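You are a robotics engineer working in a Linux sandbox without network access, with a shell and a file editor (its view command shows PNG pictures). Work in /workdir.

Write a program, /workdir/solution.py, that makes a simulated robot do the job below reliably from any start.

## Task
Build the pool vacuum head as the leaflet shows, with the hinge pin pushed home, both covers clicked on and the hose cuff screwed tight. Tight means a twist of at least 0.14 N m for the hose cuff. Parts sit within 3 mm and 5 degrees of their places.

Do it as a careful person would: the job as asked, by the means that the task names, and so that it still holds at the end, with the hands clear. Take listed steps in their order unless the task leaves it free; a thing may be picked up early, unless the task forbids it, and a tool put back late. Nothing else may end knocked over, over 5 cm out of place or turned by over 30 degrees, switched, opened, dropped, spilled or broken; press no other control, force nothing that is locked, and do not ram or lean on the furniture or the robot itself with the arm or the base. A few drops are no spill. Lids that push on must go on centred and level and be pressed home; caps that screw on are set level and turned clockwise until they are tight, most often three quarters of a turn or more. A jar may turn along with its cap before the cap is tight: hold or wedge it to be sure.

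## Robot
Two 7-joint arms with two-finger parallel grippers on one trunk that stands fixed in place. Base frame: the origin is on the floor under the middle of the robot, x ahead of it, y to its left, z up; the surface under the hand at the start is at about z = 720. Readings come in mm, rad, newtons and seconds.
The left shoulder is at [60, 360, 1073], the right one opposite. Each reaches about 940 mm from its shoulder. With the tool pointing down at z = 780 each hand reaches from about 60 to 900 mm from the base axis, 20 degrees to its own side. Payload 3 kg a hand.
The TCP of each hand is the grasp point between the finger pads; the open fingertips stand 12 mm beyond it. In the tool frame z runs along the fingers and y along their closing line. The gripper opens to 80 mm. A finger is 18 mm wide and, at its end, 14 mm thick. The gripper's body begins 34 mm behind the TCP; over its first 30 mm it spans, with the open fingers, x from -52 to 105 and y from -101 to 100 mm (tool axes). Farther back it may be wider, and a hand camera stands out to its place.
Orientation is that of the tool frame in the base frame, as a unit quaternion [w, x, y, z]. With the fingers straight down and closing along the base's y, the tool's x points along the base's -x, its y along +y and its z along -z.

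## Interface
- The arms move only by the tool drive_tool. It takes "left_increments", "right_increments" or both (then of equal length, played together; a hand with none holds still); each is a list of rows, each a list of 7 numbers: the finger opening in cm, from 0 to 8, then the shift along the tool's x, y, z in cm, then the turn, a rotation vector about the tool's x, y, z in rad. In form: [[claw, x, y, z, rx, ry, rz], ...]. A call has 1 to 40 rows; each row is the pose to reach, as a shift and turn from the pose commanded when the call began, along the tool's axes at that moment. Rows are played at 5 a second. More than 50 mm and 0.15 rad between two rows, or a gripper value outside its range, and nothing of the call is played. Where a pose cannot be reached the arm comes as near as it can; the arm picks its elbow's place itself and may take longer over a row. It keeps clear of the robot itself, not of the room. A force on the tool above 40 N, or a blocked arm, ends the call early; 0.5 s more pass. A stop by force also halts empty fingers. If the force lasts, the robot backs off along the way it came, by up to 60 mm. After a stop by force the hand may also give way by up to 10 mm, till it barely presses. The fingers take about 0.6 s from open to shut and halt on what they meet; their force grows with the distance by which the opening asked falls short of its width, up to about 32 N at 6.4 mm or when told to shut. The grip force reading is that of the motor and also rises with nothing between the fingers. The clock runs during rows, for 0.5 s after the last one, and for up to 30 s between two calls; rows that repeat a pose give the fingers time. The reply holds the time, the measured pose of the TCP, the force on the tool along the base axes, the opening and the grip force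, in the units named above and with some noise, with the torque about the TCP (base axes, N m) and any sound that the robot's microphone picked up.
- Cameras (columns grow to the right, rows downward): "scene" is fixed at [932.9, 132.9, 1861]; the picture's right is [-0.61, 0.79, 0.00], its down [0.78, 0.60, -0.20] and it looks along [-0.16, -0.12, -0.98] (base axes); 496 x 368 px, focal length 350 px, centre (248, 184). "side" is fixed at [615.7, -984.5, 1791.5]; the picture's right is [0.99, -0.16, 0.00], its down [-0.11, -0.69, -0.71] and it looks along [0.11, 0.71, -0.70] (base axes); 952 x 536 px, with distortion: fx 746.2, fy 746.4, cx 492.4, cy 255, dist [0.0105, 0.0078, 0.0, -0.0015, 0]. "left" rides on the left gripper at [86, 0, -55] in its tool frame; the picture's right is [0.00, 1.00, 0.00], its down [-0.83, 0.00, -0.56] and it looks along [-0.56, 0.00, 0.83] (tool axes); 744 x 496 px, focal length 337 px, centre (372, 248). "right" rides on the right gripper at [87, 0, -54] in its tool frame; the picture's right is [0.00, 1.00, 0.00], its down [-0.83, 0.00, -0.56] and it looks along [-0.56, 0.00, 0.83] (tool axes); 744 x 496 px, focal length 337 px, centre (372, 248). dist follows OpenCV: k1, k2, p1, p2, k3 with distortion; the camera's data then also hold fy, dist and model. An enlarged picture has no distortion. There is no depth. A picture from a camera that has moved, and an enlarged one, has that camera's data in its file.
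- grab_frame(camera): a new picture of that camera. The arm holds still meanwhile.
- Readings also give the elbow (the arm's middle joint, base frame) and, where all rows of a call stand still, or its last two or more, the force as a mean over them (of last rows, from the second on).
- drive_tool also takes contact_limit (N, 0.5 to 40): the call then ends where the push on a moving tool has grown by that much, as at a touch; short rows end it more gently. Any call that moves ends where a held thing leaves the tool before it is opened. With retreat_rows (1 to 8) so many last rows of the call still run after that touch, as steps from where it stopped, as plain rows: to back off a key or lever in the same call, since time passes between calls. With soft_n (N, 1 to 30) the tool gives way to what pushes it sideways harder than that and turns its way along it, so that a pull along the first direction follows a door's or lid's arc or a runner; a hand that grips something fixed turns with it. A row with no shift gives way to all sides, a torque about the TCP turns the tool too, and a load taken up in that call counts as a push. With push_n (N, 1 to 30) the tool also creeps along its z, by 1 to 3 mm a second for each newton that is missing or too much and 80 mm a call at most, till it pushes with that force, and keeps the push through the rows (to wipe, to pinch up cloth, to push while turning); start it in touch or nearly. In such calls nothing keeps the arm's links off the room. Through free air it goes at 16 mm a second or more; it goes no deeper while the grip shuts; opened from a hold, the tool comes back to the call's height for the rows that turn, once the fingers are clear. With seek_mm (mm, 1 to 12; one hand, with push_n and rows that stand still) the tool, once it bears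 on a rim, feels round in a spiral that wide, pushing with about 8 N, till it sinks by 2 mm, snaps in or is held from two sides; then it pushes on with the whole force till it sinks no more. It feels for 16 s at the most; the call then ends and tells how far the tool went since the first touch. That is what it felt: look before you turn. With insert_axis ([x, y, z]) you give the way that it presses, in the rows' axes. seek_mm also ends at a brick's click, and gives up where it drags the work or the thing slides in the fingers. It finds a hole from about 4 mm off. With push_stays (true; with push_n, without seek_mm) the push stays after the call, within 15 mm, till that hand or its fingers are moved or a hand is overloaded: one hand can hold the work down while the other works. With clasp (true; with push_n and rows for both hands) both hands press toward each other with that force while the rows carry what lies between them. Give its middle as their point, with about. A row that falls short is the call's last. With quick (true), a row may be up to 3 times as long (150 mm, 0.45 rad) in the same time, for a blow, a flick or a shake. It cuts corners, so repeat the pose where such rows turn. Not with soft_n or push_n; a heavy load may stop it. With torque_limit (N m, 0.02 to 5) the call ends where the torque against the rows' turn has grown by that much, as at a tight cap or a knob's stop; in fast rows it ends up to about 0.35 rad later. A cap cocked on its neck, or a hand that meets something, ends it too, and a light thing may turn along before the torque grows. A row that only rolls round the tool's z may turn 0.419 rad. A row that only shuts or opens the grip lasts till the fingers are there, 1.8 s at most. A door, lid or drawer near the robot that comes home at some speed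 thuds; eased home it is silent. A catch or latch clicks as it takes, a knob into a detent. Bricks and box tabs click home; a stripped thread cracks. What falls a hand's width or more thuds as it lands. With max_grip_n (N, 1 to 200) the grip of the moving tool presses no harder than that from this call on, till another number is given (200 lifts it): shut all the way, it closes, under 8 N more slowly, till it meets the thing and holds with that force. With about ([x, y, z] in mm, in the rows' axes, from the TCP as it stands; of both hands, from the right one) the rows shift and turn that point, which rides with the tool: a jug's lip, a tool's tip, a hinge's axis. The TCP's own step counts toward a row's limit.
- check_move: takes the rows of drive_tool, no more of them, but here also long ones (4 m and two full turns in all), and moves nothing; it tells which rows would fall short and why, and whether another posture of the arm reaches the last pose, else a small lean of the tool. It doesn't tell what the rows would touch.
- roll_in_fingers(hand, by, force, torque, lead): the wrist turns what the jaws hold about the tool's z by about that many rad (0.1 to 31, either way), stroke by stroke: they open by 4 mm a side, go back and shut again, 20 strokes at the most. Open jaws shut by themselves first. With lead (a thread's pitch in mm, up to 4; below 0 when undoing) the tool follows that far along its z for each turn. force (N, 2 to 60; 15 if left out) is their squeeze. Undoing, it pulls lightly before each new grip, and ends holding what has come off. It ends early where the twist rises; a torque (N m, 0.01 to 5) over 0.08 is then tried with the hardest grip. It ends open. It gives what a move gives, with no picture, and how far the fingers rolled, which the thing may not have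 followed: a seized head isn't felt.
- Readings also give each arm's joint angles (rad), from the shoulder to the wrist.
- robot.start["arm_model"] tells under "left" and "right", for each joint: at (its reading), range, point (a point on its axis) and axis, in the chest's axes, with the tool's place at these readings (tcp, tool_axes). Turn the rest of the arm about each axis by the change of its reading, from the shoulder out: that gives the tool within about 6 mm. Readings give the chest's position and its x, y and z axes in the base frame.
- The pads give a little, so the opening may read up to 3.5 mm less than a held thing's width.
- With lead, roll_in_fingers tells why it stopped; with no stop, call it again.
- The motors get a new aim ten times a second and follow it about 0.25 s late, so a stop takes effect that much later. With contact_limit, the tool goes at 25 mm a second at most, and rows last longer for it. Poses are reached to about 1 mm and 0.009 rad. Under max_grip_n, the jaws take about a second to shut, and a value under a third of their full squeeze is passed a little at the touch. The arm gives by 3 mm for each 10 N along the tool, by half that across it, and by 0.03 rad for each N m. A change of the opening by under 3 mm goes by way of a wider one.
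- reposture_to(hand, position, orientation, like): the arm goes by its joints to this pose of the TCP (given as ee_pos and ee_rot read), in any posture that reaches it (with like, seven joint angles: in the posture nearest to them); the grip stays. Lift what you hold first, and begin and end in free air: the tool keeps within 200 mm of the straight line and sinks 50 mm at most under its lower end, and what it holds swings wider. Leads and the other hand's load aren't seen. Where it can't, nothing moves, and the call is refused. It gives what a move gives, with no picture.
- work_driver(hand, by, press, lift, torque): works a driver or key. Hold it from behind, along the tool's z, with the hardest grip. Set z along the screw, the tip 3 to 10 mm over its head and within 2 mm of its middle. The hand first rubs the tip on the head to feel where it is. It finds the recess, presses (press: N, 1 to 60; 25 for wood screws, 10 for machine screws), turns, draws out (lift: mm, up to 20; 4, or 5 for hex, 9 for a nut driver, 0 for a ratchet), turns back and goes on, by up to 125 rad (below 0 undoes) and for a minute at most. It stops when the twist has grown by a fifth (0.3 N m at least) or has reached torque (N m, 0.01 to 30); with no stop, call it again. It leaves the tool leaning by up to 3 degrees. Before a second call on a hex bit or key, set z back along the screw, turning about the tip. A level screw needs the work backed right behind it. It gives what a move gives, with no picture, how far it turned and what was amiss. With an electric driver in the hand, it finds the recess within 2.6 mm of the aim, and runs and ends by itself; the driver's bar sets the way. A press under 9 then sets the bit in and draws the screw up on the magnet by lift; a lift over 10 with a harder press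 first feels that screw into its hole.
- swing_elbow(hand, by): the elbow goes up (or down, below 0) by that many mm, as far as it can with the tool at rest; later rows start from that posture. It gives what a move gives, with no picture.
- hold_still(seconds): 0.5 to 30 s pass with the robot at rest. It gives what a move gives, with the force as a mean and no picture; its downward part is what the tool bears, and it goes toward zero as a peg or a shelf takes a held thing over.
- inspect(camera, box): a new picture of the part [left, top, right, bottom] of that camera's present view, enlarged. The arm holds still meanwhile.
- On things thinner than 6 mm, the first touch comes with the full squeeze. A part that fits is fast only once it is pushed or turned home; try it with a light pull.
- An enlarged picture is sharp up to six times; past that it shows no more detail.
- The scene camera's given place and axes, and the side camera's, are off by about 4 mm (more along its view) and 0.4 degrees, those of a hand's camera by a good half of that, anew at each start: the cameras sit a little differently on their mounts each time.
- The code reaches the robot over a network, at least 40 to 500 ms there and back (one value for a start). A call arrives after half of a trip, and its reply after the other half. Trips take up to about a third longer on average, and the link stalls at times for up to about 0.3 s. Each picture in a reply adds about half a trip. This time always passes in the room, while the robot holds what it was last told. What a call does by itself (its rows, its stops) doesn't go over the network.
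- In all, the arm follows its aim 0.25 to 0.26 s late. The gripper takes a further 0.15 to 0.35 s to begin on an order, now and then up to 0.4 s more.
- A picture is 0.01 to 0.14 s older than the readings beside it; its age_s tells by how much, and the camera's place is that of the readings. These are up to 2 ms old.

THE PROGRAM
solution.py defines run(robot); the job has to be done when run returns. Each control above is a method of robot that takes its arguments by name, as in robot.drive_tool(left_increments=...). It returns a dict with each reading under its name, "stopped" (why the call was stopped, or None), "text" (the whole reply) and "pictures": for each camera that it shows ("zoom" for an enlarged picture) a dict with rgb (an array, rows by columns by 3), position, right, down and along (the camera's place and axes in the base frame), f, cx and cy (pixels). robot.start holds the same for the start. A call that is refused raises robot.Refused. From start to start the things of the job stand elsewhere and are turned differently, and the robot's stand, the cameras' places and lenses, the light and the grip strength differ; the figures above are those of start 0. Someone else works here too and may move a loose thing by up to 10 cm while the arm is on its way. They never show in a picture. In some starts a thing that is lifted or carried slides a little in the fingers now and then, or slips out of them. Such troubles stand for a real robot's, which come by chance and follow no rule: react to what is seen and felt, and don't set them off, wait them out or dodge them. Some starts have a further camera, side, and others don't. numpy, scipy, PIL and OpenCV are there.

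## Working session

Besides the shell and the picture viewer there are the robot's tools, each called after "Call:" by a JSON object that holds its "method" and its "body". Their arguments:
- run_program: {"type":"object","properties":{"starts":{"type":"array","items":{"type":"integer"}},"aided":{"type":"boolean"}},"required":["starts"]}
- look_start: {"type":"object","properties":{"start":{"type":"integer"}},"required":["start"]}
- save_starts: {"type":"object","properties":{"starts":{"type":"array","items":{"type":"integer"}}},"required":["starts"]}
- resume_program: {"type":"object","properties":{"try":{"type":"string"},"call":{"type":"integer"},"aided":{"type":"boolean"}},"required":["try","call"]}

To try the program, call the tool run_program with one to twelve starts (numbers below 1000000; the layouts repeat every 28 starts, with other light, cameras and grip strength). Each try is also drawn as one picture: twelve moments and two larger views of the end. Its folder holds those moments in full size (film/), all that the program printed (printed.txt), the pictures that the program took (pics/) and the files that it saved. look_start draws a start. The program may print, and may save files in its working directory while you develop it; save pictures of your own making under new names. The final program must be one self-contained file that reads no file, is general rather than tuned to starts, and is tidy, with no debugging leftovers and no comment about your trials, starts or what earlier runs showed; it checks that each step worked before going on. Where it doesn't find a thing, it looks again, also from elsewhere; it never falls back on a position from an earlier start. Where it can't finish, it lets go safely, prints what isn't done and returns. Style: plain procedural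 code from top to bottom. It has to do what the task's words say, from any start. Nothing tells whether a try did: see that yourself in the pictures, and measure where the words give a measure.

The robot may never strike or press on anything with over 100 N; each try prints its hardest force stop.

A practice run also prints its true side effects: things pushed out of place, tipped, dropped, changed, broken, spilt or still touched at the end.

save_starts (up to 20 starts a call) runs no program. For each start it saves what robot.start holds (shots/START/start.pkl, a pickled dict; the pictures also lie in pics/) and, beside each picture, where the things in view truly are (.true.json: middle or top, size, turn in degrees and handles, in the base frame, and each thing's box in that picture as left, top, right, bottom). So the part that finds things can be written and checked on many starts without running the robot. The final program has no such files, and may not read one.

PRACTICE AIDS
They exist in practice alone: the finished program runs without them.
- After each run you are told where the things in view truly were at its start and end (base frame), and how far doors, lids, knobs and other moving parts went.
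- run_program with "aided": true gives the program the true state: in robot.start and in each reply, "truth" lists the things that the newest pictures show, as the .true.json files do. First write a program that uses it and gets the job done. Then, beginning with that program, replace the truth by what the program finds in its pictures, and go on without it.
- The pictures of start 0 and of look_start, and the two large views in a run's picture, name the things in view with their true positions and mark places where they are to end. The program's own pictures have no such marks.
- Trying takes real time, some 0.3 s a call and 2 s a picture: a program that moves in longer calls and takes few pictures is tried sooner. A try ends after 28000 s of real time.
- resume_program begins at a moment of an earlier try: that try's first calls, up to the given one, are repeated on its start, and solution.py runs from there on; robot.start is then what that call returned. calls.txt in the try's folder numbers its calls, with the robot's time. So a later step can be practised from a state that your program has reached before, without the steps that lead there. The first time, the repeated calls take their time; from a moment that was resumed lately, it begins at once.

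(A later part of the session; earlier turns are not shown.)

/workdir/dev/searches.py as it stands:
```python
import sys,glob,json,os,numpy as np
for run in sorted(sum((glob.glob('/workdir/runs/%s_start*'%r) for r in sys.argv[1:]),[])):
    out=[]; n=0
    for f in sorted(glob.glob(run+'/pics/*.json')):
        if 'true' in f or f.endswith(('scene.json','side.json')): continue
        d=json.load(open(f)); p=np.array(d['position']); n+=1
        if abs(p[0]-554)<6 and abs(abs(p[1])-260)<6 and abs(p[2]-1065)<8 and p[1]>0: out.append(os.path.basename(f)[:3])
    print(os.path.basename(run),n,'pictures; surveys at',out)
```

View /workdir/runs/043_start2082/film.png

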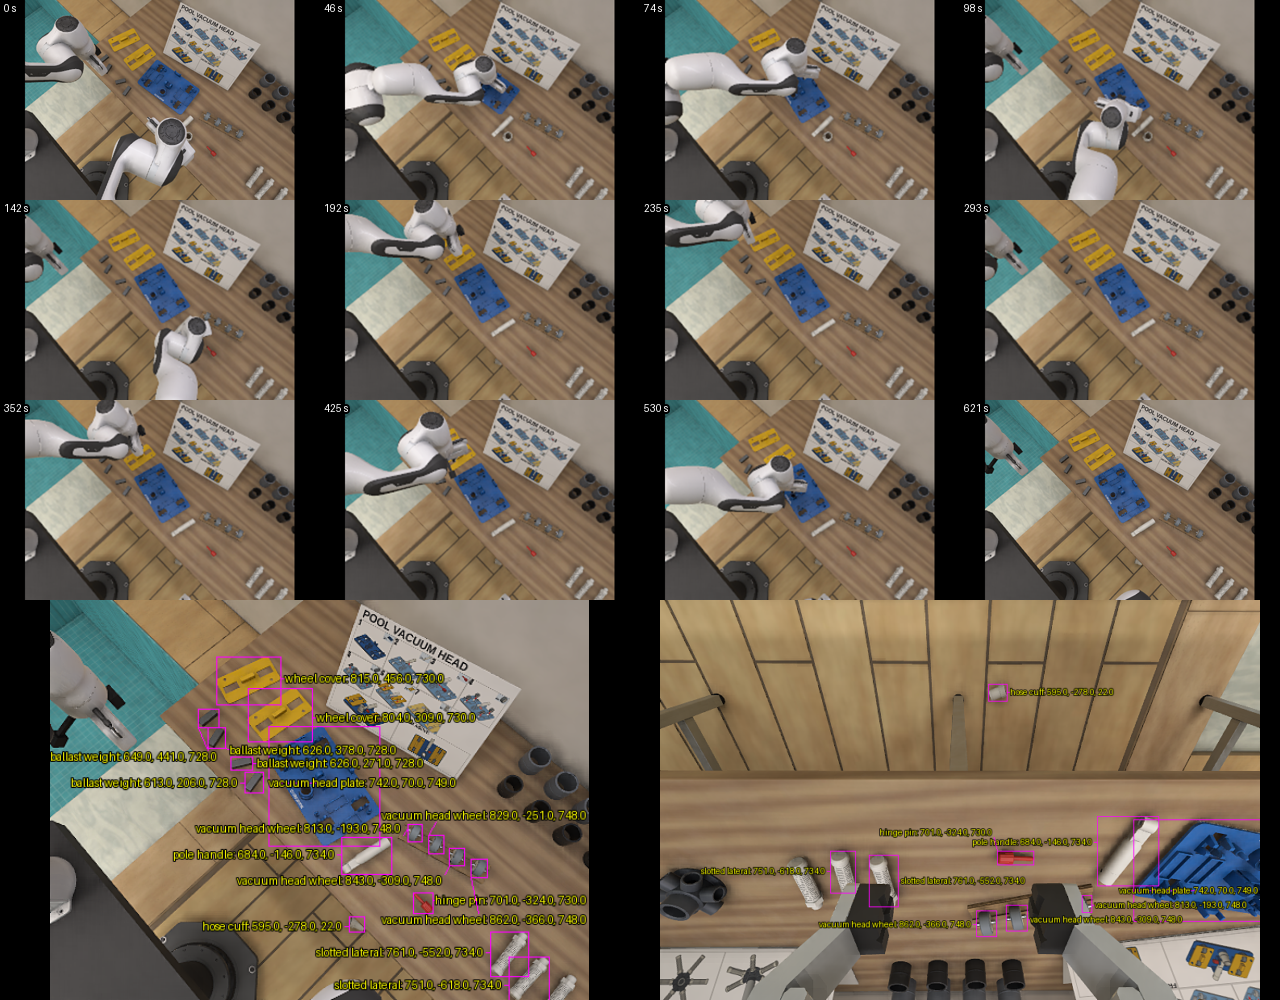

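```bash
cd /workdir && diff -r src dev/src_039 | head -20; tail -40 runs/043_start2081/log.txt | cut -c1-200; grep -n "weight plate" runs/043_start2081/log.txt | cut -c1-190 | tail -22
```

```text
diff -r src/b_see.py dev/src_039/b_see.py
29c29,30
<     rgb, tool = shot['rgb'].astype(np.float32), job['tool'][hand]
---
>     rgb, tool = shot['rgb'].astype(np.float32), listed_camera(shot) @ inverse(job['listed mount'][hand])
>     job['tool'][hand] = tool
diff -r src/f_do.py dev/src_039/f_do.py
354,355c354,355
<             'tool': tools, 'aim': dict(tools), 'gap': dict.fromkeys(SIDE, 80), 'mount': mounts, 'wood': {},
<             'plate': {'kind': 'plate', 'on': 'table', 'place': np.eye(4)},
---
>             'tool': tools, 'aim': dict(tools), 'gap': dict.fromkeys(SIDE, 80), 'listed mount': mounts,
>             'mount': dict(mounts), 'wood': {}, 'plate': {'kind': 'plate', 'on': 'table', 'place': np.eye(4)},
  c410 t881 l 3 [605.8, -13.3, 796.9] gap 50.6 F [0.2, 0.6, -0.5] Tz 0.0 {'contact_limit': 5}  
  c411 t882 l 4 [605.8, -13.2, 796.8] gap 37.7 F [0.4, 0.2, 0.6] Tz 0.01   
  c412 t888 l 23 [606.7, -13.4, 795.1] gap 37.7 F [-1.1, 1.1, 4.8] Tz 0.02 {'push_n': 6, 'torque_limit': 0.2}  
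  c413 t890 l 4 [606.7, -13.3, 795.1] gap 49.7 F [0.1, 0.8, 0.1] Tz -0.03   
  c414 t896 l 24 [605.8, -13.9, 795.6] gap 49.7 F [0.5, -0.2, 0.5] Tz 0.03   
  c415 t898 l 10 [605.7, -12.2, 796.9] gap 49.7 F [0.4, 0.3, 0.2] Tz 0.02   
  p[130] plate table OK share 0.69* col 0.97 moved [ 0.2 -0.2  0.   0.  -0.   0.1]  
  c417 t900 l 3 [605.9, -13.7, 796.9] gap 49.7 F [-0.2, -0.4, 0.5] Tz -0.01 {'contact_limit': 5}  
  c418 t902 l 4 [605.9, -13.5, 796.9] gap 36.7 F [-0.2, 0.0, -0.1] Tz 0.05   
  c419 t908 l 23 [606.7, -13.5, 795.2] gap 36.5 F [0.9, 2.3, 2.9] Tz 0.03 {'push_n': 6, 'torque_limit': 0.2}  
  c420 t910 l 4 [606.7, -13.5, 795.2] gap 50.7 F [0.0, 0.4, 1.1] Tz 0.0   
  c421 t915 l 24 [606.0, -13.3, 794.7] gap 50.7 F [-0.7, -0.4, -0.7] Tz 0.0   
  c422 t918 l 11 [606.3, -12.8, 797.1] gap 50.7 F [0.8, -0.1, -0.3] Tz 0.02   
  p[131] plate table OK share 0.63* col 0.97 moved [ 0.4 -0.3  0.   0.  -0.   0. ]  
  c424 t920 l 3 [606.8, -13.6, 796.8] gap 50.7 F [0.6, 0.9, 0.0] Tz 0.01 {'contact_limit': 5}  
  c425 t922 l 4 [606.6, -13.5, 796.7] gap 37.1 F [0.9, -0.1, -0.9] Tz 0.0   
  c426 t924 l 23 [606.6, -13.5, 796.6] gap 37.1 F [-0.2, 0.4, 1.1] Tz -0.2 {'push_n': 6, 'torque_limit': 0.2} STOP  the torque grew by the amount asked; th 
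  c427 t925 l 3 [606.7, -13.5, 796.6] gap 37.1 F [-2.8, 1.6, 6.3] Tz 0.2 {'push_n': 6}  
  c428 t926 l 3 [606.7, -13.5, 796.5] gap 37.1 F [-3.5, 0.9, 6.5] Tz 0.17 {'push_n': 6}  
  c429 t927 l 3 [606.7, -13.6, 796.5] gap 37.1 F [-2.6, 1.4, 5.7] Tz 0.2 {'push_n': 6}  
  c430 t929 l 3 [607.2, -13.5, 796.5] gap 37.3 F [-1.3, 2.0, 5.2] Tz 0.25 {'push_n': 6}  
  c431 t930 l 3 [608.0, -13.4, 796.7] gap 36.5 F [-0.2, 1.3, 7.1] Tz 0.21 {'push_n': 6}  
  c432 t931 l 3 [607.6, -13.5, 796.6] gap 36.6 F [-2.2, 3.0, 7.4] Tz 0.52 {'push_n': 6}  
  c433 t934 l 4 [607.6, -13.4, 796.6] gap 50.5 F [0.0, 0.0, 0.3] Tz 0.05   
  c434 t935 l 4 [607.6, -13.4, 796.6] gap 50.5 F [-0.6, 1.1, 0.2] Tz 0.02   
  c435 t937 l 6 [606.4, -14.2, 837.5] gap 50.5 F [-0.5, 0.5, -0.4] Tz 0.0   
< screw_tight True
> inspect 
  c436 t941 l 16 [451.7, 420.7, 1001.0] gap 50.5 F [0.0, 0.1, 0.5] Tz -0.01   
  c437 t945 r 16 [642.2, 3.4, 920.1] gap 70.3 F [0.4, -0.4, -0.5] Tz -0.03   
  c439 t948 r 12 [638.8, -23.0, 921.3] gap 70.3 F [-0.1, 0.5, -0.7] Tz -0.01   
  c441 t952 r 13 [662.3, -32.9, 920.4] gap 70.3 F [-0.1, -0.2, 0.0] Tz 0.0   
  p[132, 133, 134] plate table OK share 0.63* col 0.93 moved [ 0.   0.2 -0.1  0.   0.  -0.2]  
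  p[132, 133, 134] cover plate OK share 0.70* col 0.96 moved [-0.1 -0.2 -0.  -0.1 -0.   0. ] place [  -0.4 -100.    33. ] 
  p[132, 133, 134] cover plate OK share 0.63* col 0.98 moved [-0.1 -0.   0.2 -0.1  0.3  0.1] place [-0.2 99.7 33.3] 
  p[132, 133, 134] pin plate OK share 0.78* col 0.96 moved [-0.2 -0.1  0.1  0.   0.  -0.1] place [ -0.3 -19.5  46. ] 
  p[132, 133, 134] handle plate OK share 0.73* col 1.00 moved [-0.1  0.2 -0.1  0.5  0.1  0. ] place [-0.5  0.3 46.6] 
  p[132, 133, 134] cuff plate OK share 0.71* col 1.00 moved [-0.2 -0.3  0.9  0.   0.5 -0. ] place [-52.2  -0.3  31.1] 
< inspect None
c443 t959 r 17 [450.6, -420.6, 998.6] gap 70.3 F [0.1, -0.4, 0.5] Tz 0.02   
314:    p[62] weight plate OK share 0.80* col 1.00 moved [-0.2  0.1 -0.3 -0.  -0.1 -0.3] place [   0.4 -130.8   21.8] 
359:        p[70, 71, 72] weight plate OK share 0.82* col 0.94 moved [-0.3 -0.1 -0.2 -0.5  0.5  0.2] place [   0.2 -130.9   21.6] 
404:    p[78] weight plate OK share 0.47/0.92* col 0.95 moved [ 0.1 -0.  -2.8 -1.1  0.3 -0.2] place [  0.6 -68.8  21.2] 
440:    p[84] weight plate OK share 0.94* col 0.91 moved [ 0.  -0.2 -0.6  0.4 -0.   0. ] place [-0.2 68.9 21. ] 
476:    p[90] weight plate OK share 0.73/0.92* col 1.00 moved [-1.  -0.1  0.8  0.3  2.4 -0.1] place [ -0.7 131.6  23.3] 
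485:  p[91, 92, 93] weight plate OK share 0.89* col 0.93 moved [ 0.  -0.1 -0.8 -0.   0.  -0.5] place [   0.2 -131.1   20.9] 
486:  p[91, 92, 93] weight plate OK share 0.91* col 1.00 moved [-0.3  0.  -0.1  3.7  0.3 -0.1] place [  0.9 -68.9  21.1] 
489:  p[91, 92, 93] weight plate OK share 0.93* col 0.97 moved [-0.1 -1.   0.5 -2.2 -0.1 -0.2] place [-0.  69.9 21.5] 
494:  p[91, 92, 93] weight plate OK share 0.91* col 0.88 moved [ 0.5  0.2 -2.2  0.9 -2.3  0.8] place [ -0.3 131.8  21.1] 
```

View /workdir/runs/043_start2081/film.png

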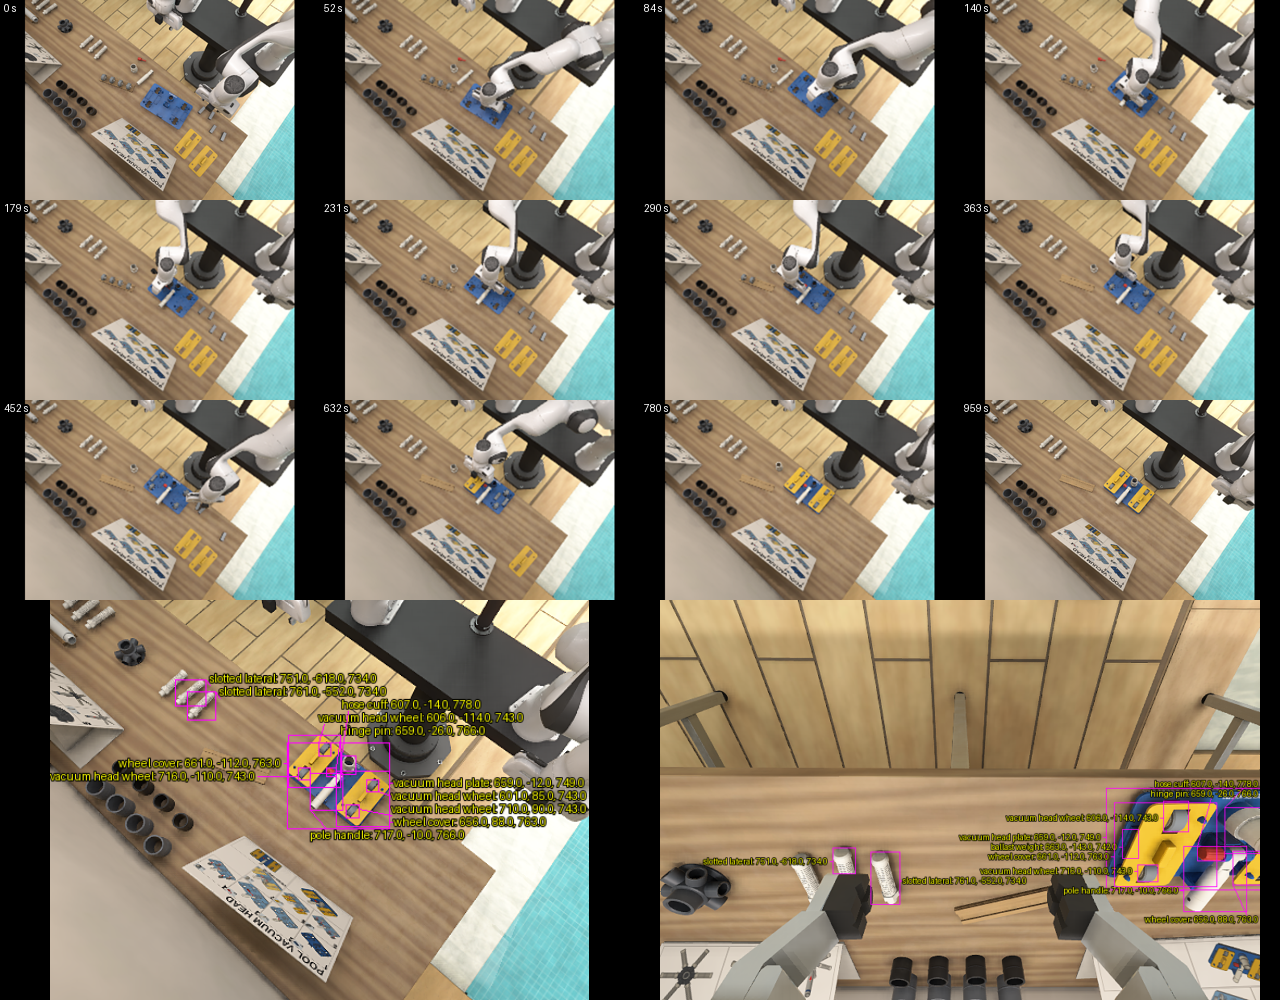

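```bash
cd /workdir && cat src/[a-y]_*.py > solution.py && cp solution.py dev/solution_044.py && python - <<'EOF'
import ast,re
s=open('/workdir/solution.py').read()
t=ast.parse(s)
print('lines',s.count('\n'),'longest',max(map(len,s.split('\n'))))
names=[n.name for n in t.body if isinstance(n,(ast.FunctionDef,ast.ClassDef))]
for n in t.body:
    if isinstance(n,ast.Assign):
        names+=[x.id for tg in n.targets for x in ast.walk(tg) if isinstance(x,ast.Name)]
    if isinstance(n,(ast.Import,ast.ImportFrom)): names+=[a.asname or a.name for a in n.names]
print('unused',[n for n in names if len(re.findall(r'\b'+n+r'\b',s))<2])
print('io/debug',re.findall(r'.*(?:open\(|print\(|imwrite|pickle|truth|TODO).*',s))
EOF
sed -n 1,30p solution.py; grep -n "#" solution.py | cut -c1-150
```

```text
lines 1666 longest 120
unused ['run']
io/debug ['        print(f\'Not done: {reason}. Left to do: {", ".join(left)}.\')']
"""Builds the pool vacuum head as its leaflet shows.

Lengths are in mm and angles in degrees. A pose is a 4 x 4 matrix, in the base frame unless said otherwise.
Parts are found by their colour and outline, and measured by fitting their edges to the hand cameras' pictures.
"""
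from bisect import insort
from contextlib import suppress
from functools import lru_cache
from itertools import product

import cv2
import numpy as np
from scipy.ndimage import gaussian_filter1d
from scipy.spatial import ConvexHull, KDTree
from scipy.spatial.transform import Rotation

X, Y, Z = np.eye(3)
LEVEL = np.eye(3)
DOWN = np.diag([-1.0, 1.0, -1.0])
SIDE = {'left': 1, 'right': -1}
SHOULDER = np.array([60, 360, 0])   # the left one, from the chest


# ---------------------------------------------------------------- Frames

def turn(axis, degrees=1):
    return Rotation.from_rotvec(np.asarray(axis, float) * np.radians(degrees)).as_matrix()


def frame(position=(0, 0, 0), rotation=LEVEL):
21:SHOULDER = np.array([60, 360, 0])   # the left one, from the chest
24:# ---------------------------------------------------------------- Frames
71:# ---------------------------------------------------------------- Shapes: convex pieces, and points along their edges
267:# ---------------------------------------------------------------- What the leaflet and the parts' shapes tell
287:# The seats on the plate, in the leaflet's order.
294:# From its seat: where a part starts its way in, and where it is let go.
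297:# Going in: how far past that place the hand aims, the force that stops it, and how far short the seat holds the part.
300:THREAD = 7   # how far the cuff sinks as it is screwed on
318:# Further ways to hold a part, good only for setting it aside.
333:# The turn on the table after which a part looks the same.
337:# ---------------------------------------------------------------- Seeing
340:TONE = np.array([[1, 0, -1], [-0.5, 1, -0.5], [1 / 3, 1 / 3, 1 / 3]], np.float32)   # warm, green, bright
343:BEVEL = 0.6   # the parts' edges are rounded, so that even close by they show no more exactly than this
666:        if kind == 'cover':   # it falls flat, and would look much the same upside down
668:        if kind == 'wheel':   # its outline is much the same from all sides
680:# ---------------------------------------------------------------- Moving
684:GIVE = 0.3   # mm by which the arm yields to a newton along the tool
822:# ---------------------------------------------------------------- Keeping track of the parts
823:# A thing has a kind, is on the table, on the plate or in a hand, and has its place in the frame of that.
827:# How far off a part may be from where it is thought to be: shifts along, and turns about, three axes.
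834:# Rounds of views that cover the table, as (hand, x, y, heading); later rounds look from elsewhere.
1119:# ---------------------------------------------------------------- Choosing hand and grip
1122:FRONT = 555   # the table's near edge
1123:HOME = np.array([660, -10, 0])   # x, y and heading at which both hands reach all of the plate
1272:# ---------------------------------------------------------------- Picking and placing
1396:# ---------------------------------------------------------------- Seating the parts
1398:# Aims beside the seat, tried in turn. The pin gets the first two only: it shows too little of how it lies in the hand.
1482:        if kind == 'pin':   # it has to bear down a little, or it lifts the plate and drags it along
1570:# ---------------------------------------------------------------- Screwing
1616:# ---------------------------------------------------------------- The job
```

Call:
{"method": "run_program", "body": {"starts": [2087,2088,2089,2090,2091,2092,2093,2094,2095,2096,2097,2098]}}

```text
start 2087: the program ran to its end; ended at 768 s after 385 calls; force stops 0; side effects: none; picture: runs/044_start2087/film.png
truly, at the start (base frame, mm): vacuum head plate middle [737.0, 30.0, 749.0], turned -92.0 degrees; pole handle middle [711.0, -186.0, 733.0], turned -112.0 degrees; hinge pin middle [617.0, -287.0, 730.0], turned -69.0 degrees; vacuum head wheel middle [855.0, -185.0, 748.0], turned -89.0 degrees; ballast weight middle [661.0, 447.0, 728.0], turned -82.0 degrees; vacuum head wheel middle [856.0, -245.0, 748.0], turned -89.0 degrees; ballast weight middle [675.0, 359.0, 728.0], turned -88.0 degrees; vacuum head wheel middle [855.0, -305.0, 748.0], turned -89.0 degrees; ballast weight middle [637.0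, 306.0, 728.0], turned -89.0 degrees; vacuum head wheel middle [859.0, -365.0, 748.0], turned -89.0 degrees; ballast weight middle [663.0, 261.0, 728.0], turned -73.0 degrees; wheel cover middle [812.0, 418.0, 730.0], turned -97.0 degrees; wheel cover middle [823.0, 255.0, 730.0], turned -93.0 degrees; hose cuff middle [696.0, -324.0, 748.0], turned -74.0 degrees; wheel rest middle [856.0, -275.0, 725.0], turned -89.0 degrees; slotted lateral middle [761.0, -552.0, 734.0], turned -87.0 degrees
truly, at the end (base frame, mm): vacuum head plate middle [661.0, 3.0, 749.0], turned -93.0 degrees; pole handle middle [719.0, 0.0, 766.0], turned -93.0 degrees; hinge pin middle [660.0, -12.0, 765.0], turned -93.0 degrees; vacuum head wheel middle [601.0, -93.0, 743.0], turned -93.0 degrees; ballast weight middle [655.0, -127.0, 742.0], turned -93.0 degrees; vacuum head wheel middle [610.0, 105.0, 743.0], turned -93.0 degrees; ballast weight middle [663.0, 72.0, 742.0], turned -92.0 degrees; vacuum head wheel middle [711.0, -99.0, 743.0], turned -92.0 degrees; ballast weight middle [666.0, 134.0, 742.0], turned -93.0 degrees; vacuum head wheel middle [720.0, 101.0, 743.0], turned -93.0 degrees; ballast weight middle [658.0, -66.0, 742.0], turned -92.0 degrees; wheel cover middle [656.0, -97.0, 763.0], turned -92.0 degrees; wheel cover middle [665.0, 103.0, 763.0], turned -93.0 degrees; hose cuff middle [609.0, 6.0, 778.0], turned 133.0 degrees; slotted lateral middle [761.0, -552.0, 734.0], turned -87.0 degrees; slotted lateral middle [751.0, -618.0, 734.0], turned -92.0 degrees

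start 2088: the program ran to its end; ended at 771 s after 409 calls; force stops 0; side effects: none; picture: runs/044_start2088/film.png
truly, at the start (base frame, mm): vacuum head plate middle [756.0, 45.0, 749.0], turned -103.0 degrees; pole handle middle [689.0, -181.0, 733.0], turned -80.0 degrees; hinge pin middle [620.0, -282.0, 730.0], turned -99.0 degrees; vacuum head wheel middle [930.0, -188.0, 748.0], turned -115.0 degrees; ballast weight middle [669.0, 487.0, 728.0], turned -121.0 degrees; vacuum head wheel middle [904.0, -243.0, 748.0], turned -115.0 degrees; ballast weight middle [646.0, 373.0, 728.0], turned -124.0 degrees; vacuum head wheel middle [877.0, -296.0, 748.0], turned -115.0 degrees; ballast weight middle [621.0, 305.0, 728.0], turned -83.0 degrees; vacuum head wheel middle [853.0, -351.0, 748.0], turned -115.0 degrees; ballast weight middle [681.0, 259.0, 728.0], turned -105.0 degrees; wheel cover middle [835.0, 452.0, 730.0], turned -83.0 degrees; wheel cover middle [828.0, 298.0, 730.0], turned -82.0 degrees; hose cuff middle [765.0, -286.0, 748.0], turned -97.0 degrees
truly, at the end (base frame, mm): vacuum head plate middle [664.0, -16.0, 749.0], turned -90.0 degrees; pole handle middle [722.0, -16.0, 766.0], turned 90.0 degrees; hinge pin middle [664.0, -31.0, 766.0], turned -90.0 degrees; vacuum head wheel middle [609.0, -115.0, 743.0], turned 90.0 degrees; ballast weight middle [664.0, -147.0, 742.0], turned -90.0 degrees; vacuum head wheel middle [610.0, 84.0, 743.0], turned -91.0 degrees; ballast weight middle [665.0, 53.0, 742.0], turned -90.0 degrees; vacuum head wheel middle [719.0, -116.0, 743.0], turned 90.0 degrees; ballast weight middle [664.0, -85.0, 742.0], turned -90.0 degrees; vacuum head wheel middle [720.0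, 84.0, 743.0], turned -90.0 degrees; ballast weight middle [665.0, 115.0, 742.0], turned -91.0 degrees; wheel cover middle [665.0, 84.0, 763.0], turned -90.0 degrees; wheel cover middle [664.0, -116.0, 763.0], turned -91.0 degrees; hose cuff middle [612.0, -16.0, 778.0], turned 114.0 degrees; slotted lateral middle [761.0, -552.0, 734.0], turned -87.0 degrees; slotted lateral middle [751.0, -618.0, 734.0], turned -92.0 degrees

start 2089: the program ran to its end; ended at 913 s after 461 calls; force stops 0; side effects: none; picture: runs/044_start2089/film.png
truly, at the start (base frame, mm): vacuum head plate middle [804.0, 26.0, 749.0], turned -90.0 degrees; pole handle middle [641.0, -179.0, 733.0], turned -89.0 degrees; hinge pin middle [608.0, -315.0, 730.0], turned -71.0 degrees; vacuum head wheel middle [836.0, -202.0, 748.0], turned -99.0 degrees; ballast weight middle [674.0, 479.0, 728.0], turned -97.0 degrees; vacuum head wheel middle [826.0, -262.0, 748.0], turned -99.0 degrees; ballast weight middle [629.0, 418.0, 728.0], turned -112.0 degrees; vacuum head wheel middle [814.0, -320.0, 748.0], turned -99.0 degrees; ballast weight middle [682.0, 334.0, 728.0], turned -71.0 degrees; vacuum head wheel middle [806.0, -380.0, 748.0], turned -99.0 degrees; ballast weight middle [648.0, 257.0, 728.0], turned -66.0 degrees; wheel cover middle [849.0, 453.0, 730.0], turned -91.0 degrees; wheel cover middle [829.0, 334.0, 730.0], turned -87.0 degrees; hose cuff middle [715.0, -255.0, 748.0], turned -71.0 degrees; wheel rest middle [820.0, -291.0, 725.0], turned -99.0 degrees
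truly, at the end (base frame, mm): vacuum head plate middle [667.0, -11.0, 749.0], turned -90.0 degrees; pole handle middle [726.0, -11.0, 766.0], turned -90.0 degrees; hinge pin middle [667.0, -25.0, 766.0], turned -89.0 degrees; vacuum head wheel middle [612.0, -112.0, 743.0], turned -90.0 degrees; ballast weight middle [667.0, 59.0, 742.0], turned -90.0 degrees; vacuum head wheel middle [613.0, 89.0, 743.0], turned -90.0 degrees; ballast weight middle [666.0, -141.0, 742.0], turned -90.0 degrees; vacuum head wheel middle [722.0, -111.0, 743.0], turned -90.0 degrees; ballast weight middle [668.0, 120.0, 742.0], turned 90.0 degrees; vacuum head wheel middle [722.0, 90.0, 743.0], turned -90.0 degrees; ballast weight middle [667.0, -80.0, 742.0], turned -90.0 degrees; wheel cover middle [667.0, 89.0, 763.0], turned -90.0 degrees; wheel cover middle [667.0, -111.0, 763.0], turned -90.0 degrees; hose cuff middle [615.0, -11.0, 778.0], turned 123.0 degrees; slotted lateral middle [761.0, -552.0, 734.0], turned -87.0 degrees; slotted lateral middle [751.0, -618.0, 734.0], turned -92.0 degrees

start 2090: the program ran to its end; ended at 811 s after 376 calls; force stops 0; side effects: none; picture: runs/044_start2090/film.png
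truly, at the start (base frame, mm): vacuum head plate middle [760.0, 64.0, 749.0], turned -82.0 degrees; pole handle middle [652.0, -194.0, 733.0], turned -98.0 degrees; hinge pin middle [648.0, -308.0, 730.0], turned -77.0 degrees; vacuum head wheel middle [828.0, -145.0, 748.0], turned -84.0 degrees; ballast weight middle [627.0, 474.0, 728.0], turned -111.0 degrees; vacuum head wheel middle [834.0, -205.0, 748.0], turned -84.0 degrees; ballast weight middle [625.0, 418.0, 728.0], turned -80.0 degrees; vacuum head wheel middle [837.0, -265.0, 748.0], turned -84.0 degrees; ballast weight middle [625.0, 362.0, 728.0], turned -68.0 degrees; vacuum head wheel middle [846.0, -324.0, 748.0], turned -84.0 degrees; ballast weight middle [653.0, 289.0, 728.0], turned -102.0 degrees; wheel cover middle [862.0, 432.0, 730.0], turned -87.0 degrees; wheel cover middle [835.0, 298.0, 730.0], turned -83.0 degrees; hose cuff middle [727.0, -271.0, 748.0], turned -63.0 degrees; wheel rest middle [836.0, -235.0, 725.0], turned -84.0 degrees
truly, at the end (base frame, mm): vacuum head plate middle [663.0, -10.0, 749.0], turned -91.0 degrees; pole handle middle [722.0, -11.0, 766.0], turned -91.0 degrees; hinge pin middle [663.0, -24.0, 766.0], turned -92.0 degrees; vacuum head wheel middle [607.0, -109.0, 743.0], turned -91.0 degrees; ballast weight middle [661.0, -140.0, 742.0], turned -91.0 degrees; vacuum head wheel middle [610.0, 90.0, 743.0], turned -91.0 degrees; ballast weight middle [665.0, 120.0, 742.0], turned -91.0 degrees; vacuum head wheel middle [717.0, -112.0, 743.0], turned -92.0 degrees; ballast weight middle [662.0, -78.0, 742.0], turned -91.0 degrees; vacuum head wheel middle [721.0, 89.0, 743.0], turned -91.0 degrees; ballast weight middle [664.0, 59.0, 742.0],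 turned -91.0 degrees; wheel cover middle [665.0, 90.0, 763.0], turned -91.0 degrees; wheel cover middle [662.0, -110.0, 763.0], turned -91.0 degrees; hose cuff middle [611.0, -9.0, 778.0], turned 129.0 degrees; slotted lateral middle [761.0, -552.0, 734.0], turned -87.0 degrees; slotted lateral middle [751.0, -618.0, 734.0], turned -92.0 degrees

start 2091: the program ran to its end; ended at 723 s after 365 calls; force stops 0; side effects: none; picture: runs/044_start2091/film.png
truly, at the start (base frame, mm): vacuum head plate middle [805.0, 60.0, 749.0], turned -83.0 degrees; pole handle middle [655.0, -194.0, 733.0], turned -100.0 degrees; hinge pin middle [589.0, -307.0, 730.0], turned -88.0 degrees; vacuum head wheel middle [869.0, -196.0, 748.0], turned -99.0 degrees; ballast weight middle [755.0, 497.0, 728.0], turned -95.0 degrees; vacuum head wheel middle [860.0, -255.0, 748.0], turned -99.0 degrees; ballast weight middle [667.0, 418.0, 728.0], turned -83.0 degrees; vacuum head wheel middle [849.0, -314.0, 748.0], turned -99.0 degrees; ballast weight middle [604.0, 310.0, 728.0], turned -79.0 degrees; vacuum head wheel middle [842.0, -374.0, 748.0], turned -99.0 degrees; ballast weight middle [605.0, 164.0, 728.0], turned -92.0 degrees; wheel cover middle [818.0, 402.0, 730.0], turned -92.0 degrees; wheel cover middle [833.0, 288.0, 730.0], turned -91.0 degrees; hose cuff middle [746.0, -295.0, 748.0], turned -67.0 degrees
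truly, at the end (base frame, mm): vacuum head plate middle [669.0, -36.0, 749.0], turned -87.0 degrees; pole handle middle [726.0, -33.0, 766.0], turned -87.0 degrees; hinge pin middle [669.0, -51.0, 765.0], turned -86.0 degrees; vacuum head wheel middle [618.0, -138.0, 743.0], turned -87.0 degrees; ballast weight middle [665.0, 33.0, 742.0], turned -87.0 degrees; vacuum head wheel middle [609.0, 62.0, 743.0], turned -87.0 degrees; ballast weight middle [663.0, 95.0, 742.0], turned -87.0 degrees; vacuum head wheel middle [729.0, -133.0, 743.0], turned -87.0 degrees; ballast weight middle [672.0, -105.0, 742.0], turned -87.0 degrees; vacuum head wheel middle [719.0, 67.0, 743.0], turned -87.0 degrees; ballast weight middle [675.0, -167.0, 742.0], turned 93.0 degrees; wheel cover middle [673.0, -136.0, 763.0], turned -87.0 degrees; wheel cover middle [664.0, 64.0, 763.0], turned -87.0 degrees; hose cuff middle [617.0, -38.0, 778.0], turned 147.0 degrees; slotted lateral middle [761.0, -552.0, 734.0], turned -87.0 degrees; slotted lateral middle [751.0, -618.0, 734.0], turned -92.0 degrees

start 2092: the program ran to its end; ended at 789 s after 395 calls; force stops 0; side effects: none; picture: runs/044_start2092/film.png
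truly, at the start (base frame, mm): vacuum head plate middle [815.0, 28.0, 749.0], turned -92.0 degrees; pole handle middle [683.0, -165.0, 733.0], turned -94.0 degrees; hinge pin middle [626.0, -238.0, 730.0], turned -93.0 degrees; vacuum head wheel middle [839.0, -202.0, 748.0], turned -89.0 degrees; ballast weight middle [611.0, 444.0, 728.0], turned -93.0 degrees; vacuum head wheel middle [841.0, -262.0, 748.0], turned -89.0 degrees; ballast weight middle [656.0, 381.0, 728.0], turned -65.0 degrees; vacuum head wheel middle [840.0, -322.0, 748.0], turned -89.0 degrees; ballast weight middle [643.0, 308.0, 728.0], turned -111.0 degrees; vacuum head wheel middle [843.0, -382.0, 748.0], turned -89.0 degrees; ballast weight middle [667.0, 222.0, 728.0], turned -106.0 degrees; wheel cover middle [800.0, 416.0, 730.0], turned -100.0 degrees; wheel cover middle [857.0, 274.0, 730.0], turned -87.0 degrees; hose cuff middle [708.0, -306.0, 748.0], turned -122.0 degrees; wheel rest middle [840.0, -292.0, 725.0], turned -89.0 degrees
truly, at the end (base frame, mm): vacuum head plate middle [662.0, -18.0, 749.0], turned -91.0 degrees; pole handle middle [721.0, -18.0, 766.0], turned -90.0 degrees; hinge pin middle [662.0, -33.0, 765.0], turned -92.0 degrees; vacuum head wheel middle [719.0, 82.0, 743.0], turned -91.0 degrees; ballast weight middle [663.0, 51.0, 742.0], turned -90.0 degrees; vacuum head wheel middle [607.0, -118.0, 743.0], turned -91.0 degrees; ballast weight middle [663.0, 113.0, 742.0], turned -91.0 degrees; vacuum head wheel middle [717.0, -120.0, 743.0], turned -91.0 degrees; ballast weight middle [661.0, -149.0, 742.0], turned -90.0 degrees; vacuum head wheel middle [608.0, 83.0, 743.0], turned -91.0 degrees; ballast weight middle [662.0, -87.0, 742.0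], turned -90.0 degrees; wheel cover middle [661.0, -118.0, 763.0], turned -90.0 degrees; wheel cover middle [663.0, 82.0, 763.0], turned -90.0 degrees; hose cuff middle [610.0, -18.0, 778.0], turned 88.0 degrees; slotted lateral middle [761.0, -552.0, 734.0], turned -87.0 degrees; slotted lateral middle [751.0, -618.0, 734.0], turned -92.0 degrees

start 2093: the program ran to its end; ended at 1283 s after 548 calls; force stops 0; side effects: none; picture: runs/044_start2093/film.png
truly, at the start (base frame, mm): vacuum head plate middle [781.0, 58.0, 749.0], turned -73.0 degrees; pole handle middle [713.0, -188.0, 733.0], turned -105.0 degrees; hinge pin middle [679.0, -266.0, 730.0], turned -71.0 degrees; vacuum head wheel middle [844.0, -217.0, 748.0], turned -88.0 degrees; ballast weight middle [636.0, 454.0, 728.0], turned -63.0 degrees; vacuum head wheel middle [845.0, -277.0, 748.0], turned -88.0 degrees; ballast weight middle [643.0, 365.0, 728.0], turned -106.0 degrees; vacuum head wheel middle [845.0, -337.0, 748.0], turned -88.0 degrees; ballast weight middle [640.0, 305.0, 728.0], turned -102.0 degrees; vacuum head wheel middle [849.0, -397.0, 748.0], turned -88.0 degrees; ballast weight middle [650.0, 261.0, 728.0], turned -94.0 degrees; wheel cover middle [911.0, 423.0, 730.0], turned -79.0 degrees; wheel cover middle [815.0, 290.0, 730.0], turned -90.0 degrees; hose cuff middle [754.0, -309.0, 748.0], turned -99.0 degrees; wheel rest middle [845.0, -307.0, 725.0], turned -88.0 degrees
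truly, at the end (base frame, mm): vacuum head plate middle [663.0, -12.0, 749.0], turned -91.0 degrees; pole handle middle [721.0, -12.0, 766.0], turned -90.0 degrees; hinge pin middle [663.0, -26.0, 765.0], turned -90.0 degrees; vacuum head wheel middle [607.0, -111.0, 743.0], turned -91.0 degrees; ballast weight middle [663.0, -81.0, 742.0], turned -90.0 degrees; vacuum head wheel middle [609.0, 89.0, 743.0], turned -91.0 degrees; ballast weight middle [662.0, -143.0, 742.0], turned -90.0 degrees; vacuum head wheel middle [718.0, -112.0, 743.0], turned -91.0 degrees; ballast weight middle [664.0, 120.0, 742.0], turned -91.0 degrees; vacuum head wheel middle [720.0, 88.0, 743.0], turned -91.0 degrees; ballast weight middle [664.0, 58.0, 742.0], turned -91.0 degrees; wheel cover middle [664.0, 88.0, 763.0], turned -91.0 degrees; wheel cover middle [662.0, -112.0, 763.0], turned -91.0 degrees; hose cuff middle [611.0, -11.0, 778.0], turned -4.0 degrees; slotted lateral middle [761.0, -552.0, 734.0], turned -87.0 degrees; slotted lateral middle [751.0, -618.0, 734.0], turned -92.0 degrees

start 2094: the program ran to its end; ended at 839 s after 400 calls; force stops 0; side effects: none; picture: runs/044_start2094/film.png
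truly, at the start (base frame, mm): vacuum head plate middle [747.0, 50.0, 749.0], turned -66.0 degrees; pole handle middle [696.0, -196.0, 733.0], turned -76.0 degrees; hinge pin middle [609.0, -318.0, 730.0], turned -84.0 degrees; vacuum head wheel middle [826.0, -193.0, 748.0], turned -81.0 degrees; ballast weight middle [624.0, 451.0, 728.0], turned -64.0 degrees; vacuum head wheel middle [836.0, -252.0, 748.0], turned -81.0 degrees; ballast weight middle [604.0, 360.0, 728.0], turned -98.0 degrees; vacuum head wheel middle [843.0, -312.0, 748.0], turned -81.0 degrees; ballast weight middle [651.0, 319.0, 728.0], turned -93.0 degrees; vacuum head wheel middle [855.0, -371.0, 748.0], turned -81.0 degrees; ballast weight middle [646.0, 261.0, 728.0], turned -93.0 degrees; wheel cover middle [869.0, 449.0, 730.0], turned -78.0 degrees; wheel cover middle [862.0, 315.0, 730.0], turned -93.0 degrees; hose cuff middle [698.0, -287.0, 748.0], turned -116.0 degrees; slotted lateral middle [751.0, -618.0, 734.0], turned -92.0 degrees
truly, at the end (base frame, mm): vacuum head plate middle [659.0, -10.0, 749.0], turned -92.0 degrees; pole handle middle [718.0, -14.0, 766.0], turned -93.0 degrees; hinge pin middle [659.0, -25.0, 766.0], turned -92.0 degrees; vacuum head wheel middle [608.0, 92.0, 743.0], turned -92.0 degrees; ballast weight middle [657.0, -80.0, 742.0], turned -93.0 degrees; vacuum head wheel middle [710.0, -113.0, 743.0], turned -93.0 degrees; ballast weight middle [654.0, -141.0, 742.0], turned -92.0 degrees; vacuum head wheel middle [718.0, 87.0, 743.0], turned -92.0 degrees; ballast weight middle [662.0, 58.0, 742.0], turned -92.0 degrees; vacuum head wheel middle [600.0, -107.0, 743.0], turned -92.0 degrees; ballast weight middle [665.0, 121.0, 742.0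], turned -92.0 degrees; wheel cover middle [655.0, -110.0, 763.0], turned -92.0 degrees; wheel cover middle [664.0, 90.0, 763.0], turned -92.0 degrees; hose cuff middle [608.0, -8.0, 778.0], turned 91.0 degrees; slotted lateral middle [761.0, -552.0, 734.0], turned -87.0 degrees; slotted lateral middle [751.0, -618.0, 734.0], turned -92.0 degrees

start 2095: the program ran to its end; ended at 844 s after 392 calls; force stops 0; side effects: none; picture: runs/044_start2095/film.png
truly, at the start (base frame, mm): vacuum head plate middle [781.0, 48.0, 749.0], turned -96.0 degrees; pole handle middle [676.0, -172.0, 733.0], turned -112.0 degrees; hinge pin middle [617.0, -298.0, 730.0], turned -63.0 degrees; vacuum head wheel middle [842.0, -194.0, 748.0], turned -97.0 degrees; ballast weight middle [620.0, 465.0, 728.0], turned -78.0 degrees; vacuum head wheel middle [835.0, -254.0, 748.0], turned -97.0 degrees; ballast weight middle [617.0, 413.0, 728.0], turned -115.0 degrees; vacuum head wheel middle [826.0, -313.0, 748.0], turned -97.0 degrees; ballast weight middle [663.0, 319.0, 728.0], turned -100.0 degrees; vacuum head wheel middle [821.0, -373.0, 748.0], turned -97.0 degrees; ballast weight middle [634.0, 249.0, 728.0], turned -86.0 degrees; wheel cover middle [856.0, 441.0, 730.0], turned -65.0 degrees; wheel cover middle [826.0, 292.0, 730.0], turned -90.0 degrees; hose cuff middle [699.0, -284.0, 748.0], turned -108.0 degrees; wheel rest middle [830.0, -284.0, 725.0], turned -97.0 degrees; slotted lateral middle [761.0, -552.0, 734.0], turned -87.0 degrees
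truly, at the end (base frame, mm): vacuum head plate middle [660.0, -13.0, 749.0], turned -92.0 degrees; pole handle middle [718.0, -14.0, 766.0], turned -91.0 degrees; hinge pin middle [659.0, -27.0, 766.0], turned -92.0 degrees; vacuum head wheel middle [602.0, -112.0, 743.0], turned -92.0 degrees; ballast weight middle [661.0, 56.0, 742.0], turned -91.0 degrees; vacuum head wheel middle [608.0, 88.0, 743.0], turned -92.0 degrees; ballast weight middle [657.0, -145.0, 742.0], turned -91.0 degrees; vacuum head wheel middle [712.0, -114.0, 743.0], turned -92.0 degrees; ballast weight middle [658.0, -82.0, 742.0], turned -92.0 degrees; vacuum head wheel middle [717.0, 85.0, 743.0], turned -92.0 degrees; ballast weight middle [663.0, 117.0, 742.0], turned -92.0 degrees; wheel cover middle [663.0, 87.0, 763.0], turned -92.0 degrees; wheel cover middle [657.0, -113.0, 763.0], turned -92.0 degrees; hose cuff middle [608.0, -12.0, 778.0], turned 100.0 degrees; slotted lateral middle [761.0, -552.0, 734.0], turned -87.0 degrees; slotted lateral middle [751.0, -618.0, 734.0], turned -92.0 degrees

start 2096: the program ran to its end; ended at 767 s after 397 calls; force stops 0; side effects: none; picture: runs/044_start2096/film.png
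truly, at the start (base frame, mm): vacuum head plate middle [798.0, 46.0, 749.0], turned -83.0 degrees; pole handle middle [715.0, -174.0, 733.0], turned -99.0 degrees; hinge pin middle [594.0, -169.0, 730.0], turned -83.0 degrees; vacuum head wheel middle [841.0, -166.0, 748.0], turned -84.0 degrees; ballast weight middle [626.0, 435.0, 728.0], turned -62.0 degrees; vacuum head wheel middle [847.0, -226.0, 748.0], turned -84.0 degrees; ballast weight middle [630.0, 385.0, 728.0], turned -96.0 degrees; vacuum head wheel middle [852.0, -285.0, 748.0], turned -84.0 degrees; ballast weight middle [652.0, 322.0, 728.0], turned -94.0 degrees; vacuum head wheel middle [860.0, -345.0, 748.0], turned -84.0 degrees; ballast weight middle [633.0, 261.0, 728.0], turned -86.0 degrees; wheel cover middle [857.0, 403.0, 730.0], turned -92.0 degrees; wheel cover middle [827.0, 290.0, 730.0], turned -91.0 degrees; hose cuff middle [710.0, -297.0, 748.0], turned -116.0 degrees; slotted lateral middle [751.0, -618.0, 734.0], turned -92.0 degrees; slotted lateral middle [766.0, -691.0, 734.0], turned -89.0 degrees
truly, at the end (base frame, mm): vacuum head plate middle [660.0, -11.0, 749.0], turned -91.0 degrees; pole handle middle [718.0, -11.0, 766.0], turned -90.0 degrees; hinge pin middle [660.0, -26.0, 766.0], turned -90.0 degrees; vacuum head wheel middle [604.0, -111.0, 743.0], turned -90.0 degrees; ballast weight middle [660.0, -79.0, 742.0], turned -91.0 degrees; vacuum head wheel middle [606.0, 90.0, 743.0], turned -91.0 degrees; ballast weight middle [661.0, 58.0, 742.0], turned -90.0 degrees; vacuum head wheel middle [714.0, -111.0, 743.0], turned -91.0 degrees; ballast weight middle [658.0, -142.0, 742.0], turned -91.0 degrees; vacuum head wheel middle [716.0, 89.0, 743.0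], turned -91.0 degrees; ballast weight middle [661.0, 120.0, 742.0], turned -90.0 degrees; wheel cover middle [661.0, 89.0, 763.0], turned -91.0 degrees; wheel cover middle [659.0, -111.0, 763.0], turned -91.0 degrees; hose cuff middle [608.0, -10.0, 778.0], turned 93.0 degrees; slotted lateral middle [761.0, -552.0, 734.0], turned -87.0 degrees; slotted lateral middle [751.0, -618.0, 734.0], turned -92.0 degrees

start 2097: the program ran to its end; ended at 844 s after 403 calls; force stops 0; side effects: none; picture: runs/044_start2097/film.png
truly, at the start (base frame, mm): vacuum head plate middle [725.0, 50.0, 749.0], turned -88.0 degrees; pole handle middle [668.0, -189.0, 733.0], turned -96.0 degrees; hinge pin middle [617.0, -264.0, 730.0], turned -114.0 degrees; vacuum head wheel middle [808.0, -185.0, 748.0], turned -87.0 degrees; ballast weight middle [740.0, 499.0, 728.0], turned -114.0 degrees; vacuum head wheel middle [812.0, -245.0, 748.0], turned -87.0 degrees; ballast weight middle [647.0, 367.0, 728.0], turned -118.0 degrees; vacuum head wheel middle [813.0, -305.0, 748.0], turned -87.0 degrees; ballast weight middle [650.0, 307.0, 728.0], turned -81.0 degrees; vacuum head wheel middle [818.0, -365.0, 748.0], turned -87.0 degrees; ballast weight middle [644.0, 246.0, 728.0], turned -102.0 degrees; wheel cover middle [822.0, 405.0, 730.0], turned -90.0 degrees; wheel cover middle [807.0, 273.0, 730.0], turned -85.0 degrees; hose cuff middle [698.0, -330.0, 748.0], turned -96.0 degrees; wheel rest middle [812.0, -275.0, 725.0], turned -87.0 degrees; slotted lateral middle [761.0, -552.0, 734.0], turned -87.0 degrees
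truly, at the end (base frame, mm): vacuum head plate middle [663.0, -14.0, 749.0], turned -94.0 degrees; pole handle middle [722.0, -19.0, 766.0], turned -94.0 degrees; hinge pin middle [662.0, -29.0, 765.0], turned -94.0 degrees; vacuum head wheel middle [602.0, -110.0, 743.0], turned -95.0 degrees; ballast weight middle [655.0, -145.0, 742.0], turned -94.0 degrees; vacuum head wheel middle [615.0, 89.0, 743.0], turned -94.0 degrees; ballast weight middle [667.0, 55.0, 742.0], turned -94.0 degrees; vacuum head wheel middle [712.0, -118.0, 743.0], turned -94.0 degrees; ballast weight middle [658.0, -83.0, 742.0], turned -94.0 degrees; vacuum head wheel middle [724.0, 83.0, 743.0], turned -94.0 degrees; ballast weight middle [672.0, 117.0, 742.0], turned -94.0 degrees; wheel cover middle [670.0, 86.0, 763.0], turned -94.0 degrees; wheel cover middle [656.0, -114.0, 763.0], turned -94.0 degrees; hose cuff middle [611.0, -11.0, 778.0], turned 111.0 degrees; slotted lateral middle [761.0, -552.0, 734.0], turned -87.0 degrees; slotted lateral middle [751.0, -618.0, 734.0], turned -92.0 degrees

start 2098: the program ran to its end; ended at 837 s after 395 calls; force stops 0; side effects: none; picture: runs/044_start2098/film.png
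truly, at the start (base frame, mm): vacuum head plate middle [794.0, 60.0, 749.0], turned -95.0 degrees; pole handle middle [686.0, -201.0, 733.0], turned -90.0 degrees; hinge pin middle [604.0, -269.0, 730.0], turned -87.0 degrees; vacuum head wheel middle [826.0, -175.0, 748.0], turned -97.0 degrees; ballast weight middle [610.0, 441.0, 728.0], turned -82.0 degrees; vacuum head wheel middle [819.0, -235.0, 748.0], turned -97.0 degrees; ballast weight middle [647.0, 394.0, 728.0], turned -82.0 degrees; vacuum head wheel middle [809.0, -294.0, 748.0], turned -97.0 degrees; ballast weight middle [643.0, 340.0, 728.0], turned -54.0 degrees; vacuum head wheel middle [804.0, -354.0, 748.0], turned -97.0 degrees; ballast weight middle [625.0, 168.0, 728.0], turned -80.0 degrees; wheel cover middle [812.0, 410.0, 730.0], turned -95.0 degrees; wheel cover middle [826.0, 289.0, 730.0], turned -86.0 degrees; hose cuff middle [711.0, -288.0, 748.0], turned -76.0 degrees; wheel rest middle [814.0, -264.0, 725.0], turned -97.0 degrees; slotted lateral middle [761.0, -552.0, 734.0], turned -87.0 degrees
truly, at the end (base frame, mm): vacuum head plate middle [659.0, -10.0, 749.0], turned -91.0 degrees; pole handle middle [717.0, -10.0, 766.0], turned -90.0 degrees; hinge pin middle [659.0, -24.0, 766.0], turned -90.0 degrees; vacuum head wheel middle [602.0, -109.0, 743.0], turned -92.0 degrees; ballast weight middle [657.0, -140.0, 742.0], turned -91.0 degrees; vacuum head wheel middle [605.0, 91.0, 743.0], turned -91.0 degrees; ballast weight middle [660.0, 59.0, 742.0], turned -91.0 degrees; vacuum head wheel middle [712.0, -111.0, 743.0], turned -91.0 degrees; ballast weight middle [658.0, -79.0, 742.0], turned -91.0 degrees; vacuum head wheel middle [715.0, 90.0, 743.0],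 turned -91.0 degrees; wheel cover middle [657.0, -110.0, 763.0], turned -91.0 degrees; wheel cover middle [660.0, 90.0, 763.0], turned -91.0 degrees; hose cuff middle [607.0, -9.0, 778.0], turned 132.0 degrees; slotted lateral middle [761.0, -552.0, 734.0], turned -87.0 degrees; slotted lateral middle [751.0, -618.0, 734.0], turned -92.0 degrees
```

```bash
cd /workdir; cmp solution.py dev/solution_044.py && echo "solution is the clean build"; wc -c runs/044_start*/printed.txt; python dev/searches.py 044; cat dev/before.py; ls runs/044_start2098 runs/044_start2098/film; ls runs/044_start2098/pics | wc -l; ls runs/044_start2098/pics | head -5
```

```text
solution is the clean build
0 runs/044_start2087/printed.txt
0 runs/044_start2088/printed.txt
0 runs/044_start2089/printed.txt
0 runs/044_start2090/printed.txt
0 runs/044_start2091/printed.txt
0 runs/044_start2092/printed.txt
0 runs/044_start2093/printed.txt
0 runs/044_start2094/printed.txt
0 runs/044_start2095/printed.txt
0 runs/044_start2096/printed.txt
0 runs/044_start2097/printed.txt
0 runs/044_start2098/printed.txt
0 total
044_start2087 124 pictures; surveys at ['002', '208']
044_start2088 127 pictures; surveys at ['003', '057']
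044_start2089 147 pictures; surveys at ['003', '218', '292']
044_start2090 117 pictures; surveys at ['004']
044_start2091 111 pictures; surveys at ['002']
044_start2092 121 pictures; surveys at ['003', '137']
044_start2093 165 pictures; surveys at ['002', '388', '425', '473']
044_start2094 125 pictures; surveys at ['002', '295']
044_start2095 121 pictures; surveys at ['002', '234']
044_start2096 123 pictures; surveys at ['002']
044_start2097 126 pictures; surveys at ['002', '315']
044_start2098 120 pictures; surveys at ['003']
import sys,glob,os,numpy as np,cv2
rows=[]
for arg in sys.argv[1:]:
    run,n=arg.split(':'); fs=sorted(f for f in glob.glob('/workdir/runs/%s/pics/*.png'%run) if f.endswith(('left.png','right.png')))
    k=next(i for i,f in enumerate(fs) if os.path.basename(f).startswith(n)); row=[]
    for f in fs[max(0,k-5):k]+fs[k:k+0]:
        im=cv2.resize(cv2.imread(f)[30:430,90:654],(282,200),interpolation=cv2.INTER_AREA); cv2.putText(im,run[-4:]+' '+os.path.basename(f)[:5],(2,12),0,.42,(0,255,255),1); row.append(im)
    rows.append(np.hstack(row))
cv2.imwrite('/workdir/m0.png',np.vstack(rows))
runs/044_start2098:
calls.txt
film
film.png
pics
printed.txt
solution.py

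runs/044_start2098/film:
00_0s.png
01_48s.png
02_92s.png
03_120s.png
04_155s.png
05_199s.png
06_284s.png
07_356s.png
08_442s.png
09_550s.png
10_754s.png
11_837s.png
244
000_left.json
000_left.png
000_right.json
000_right.png
000_scene.json
```

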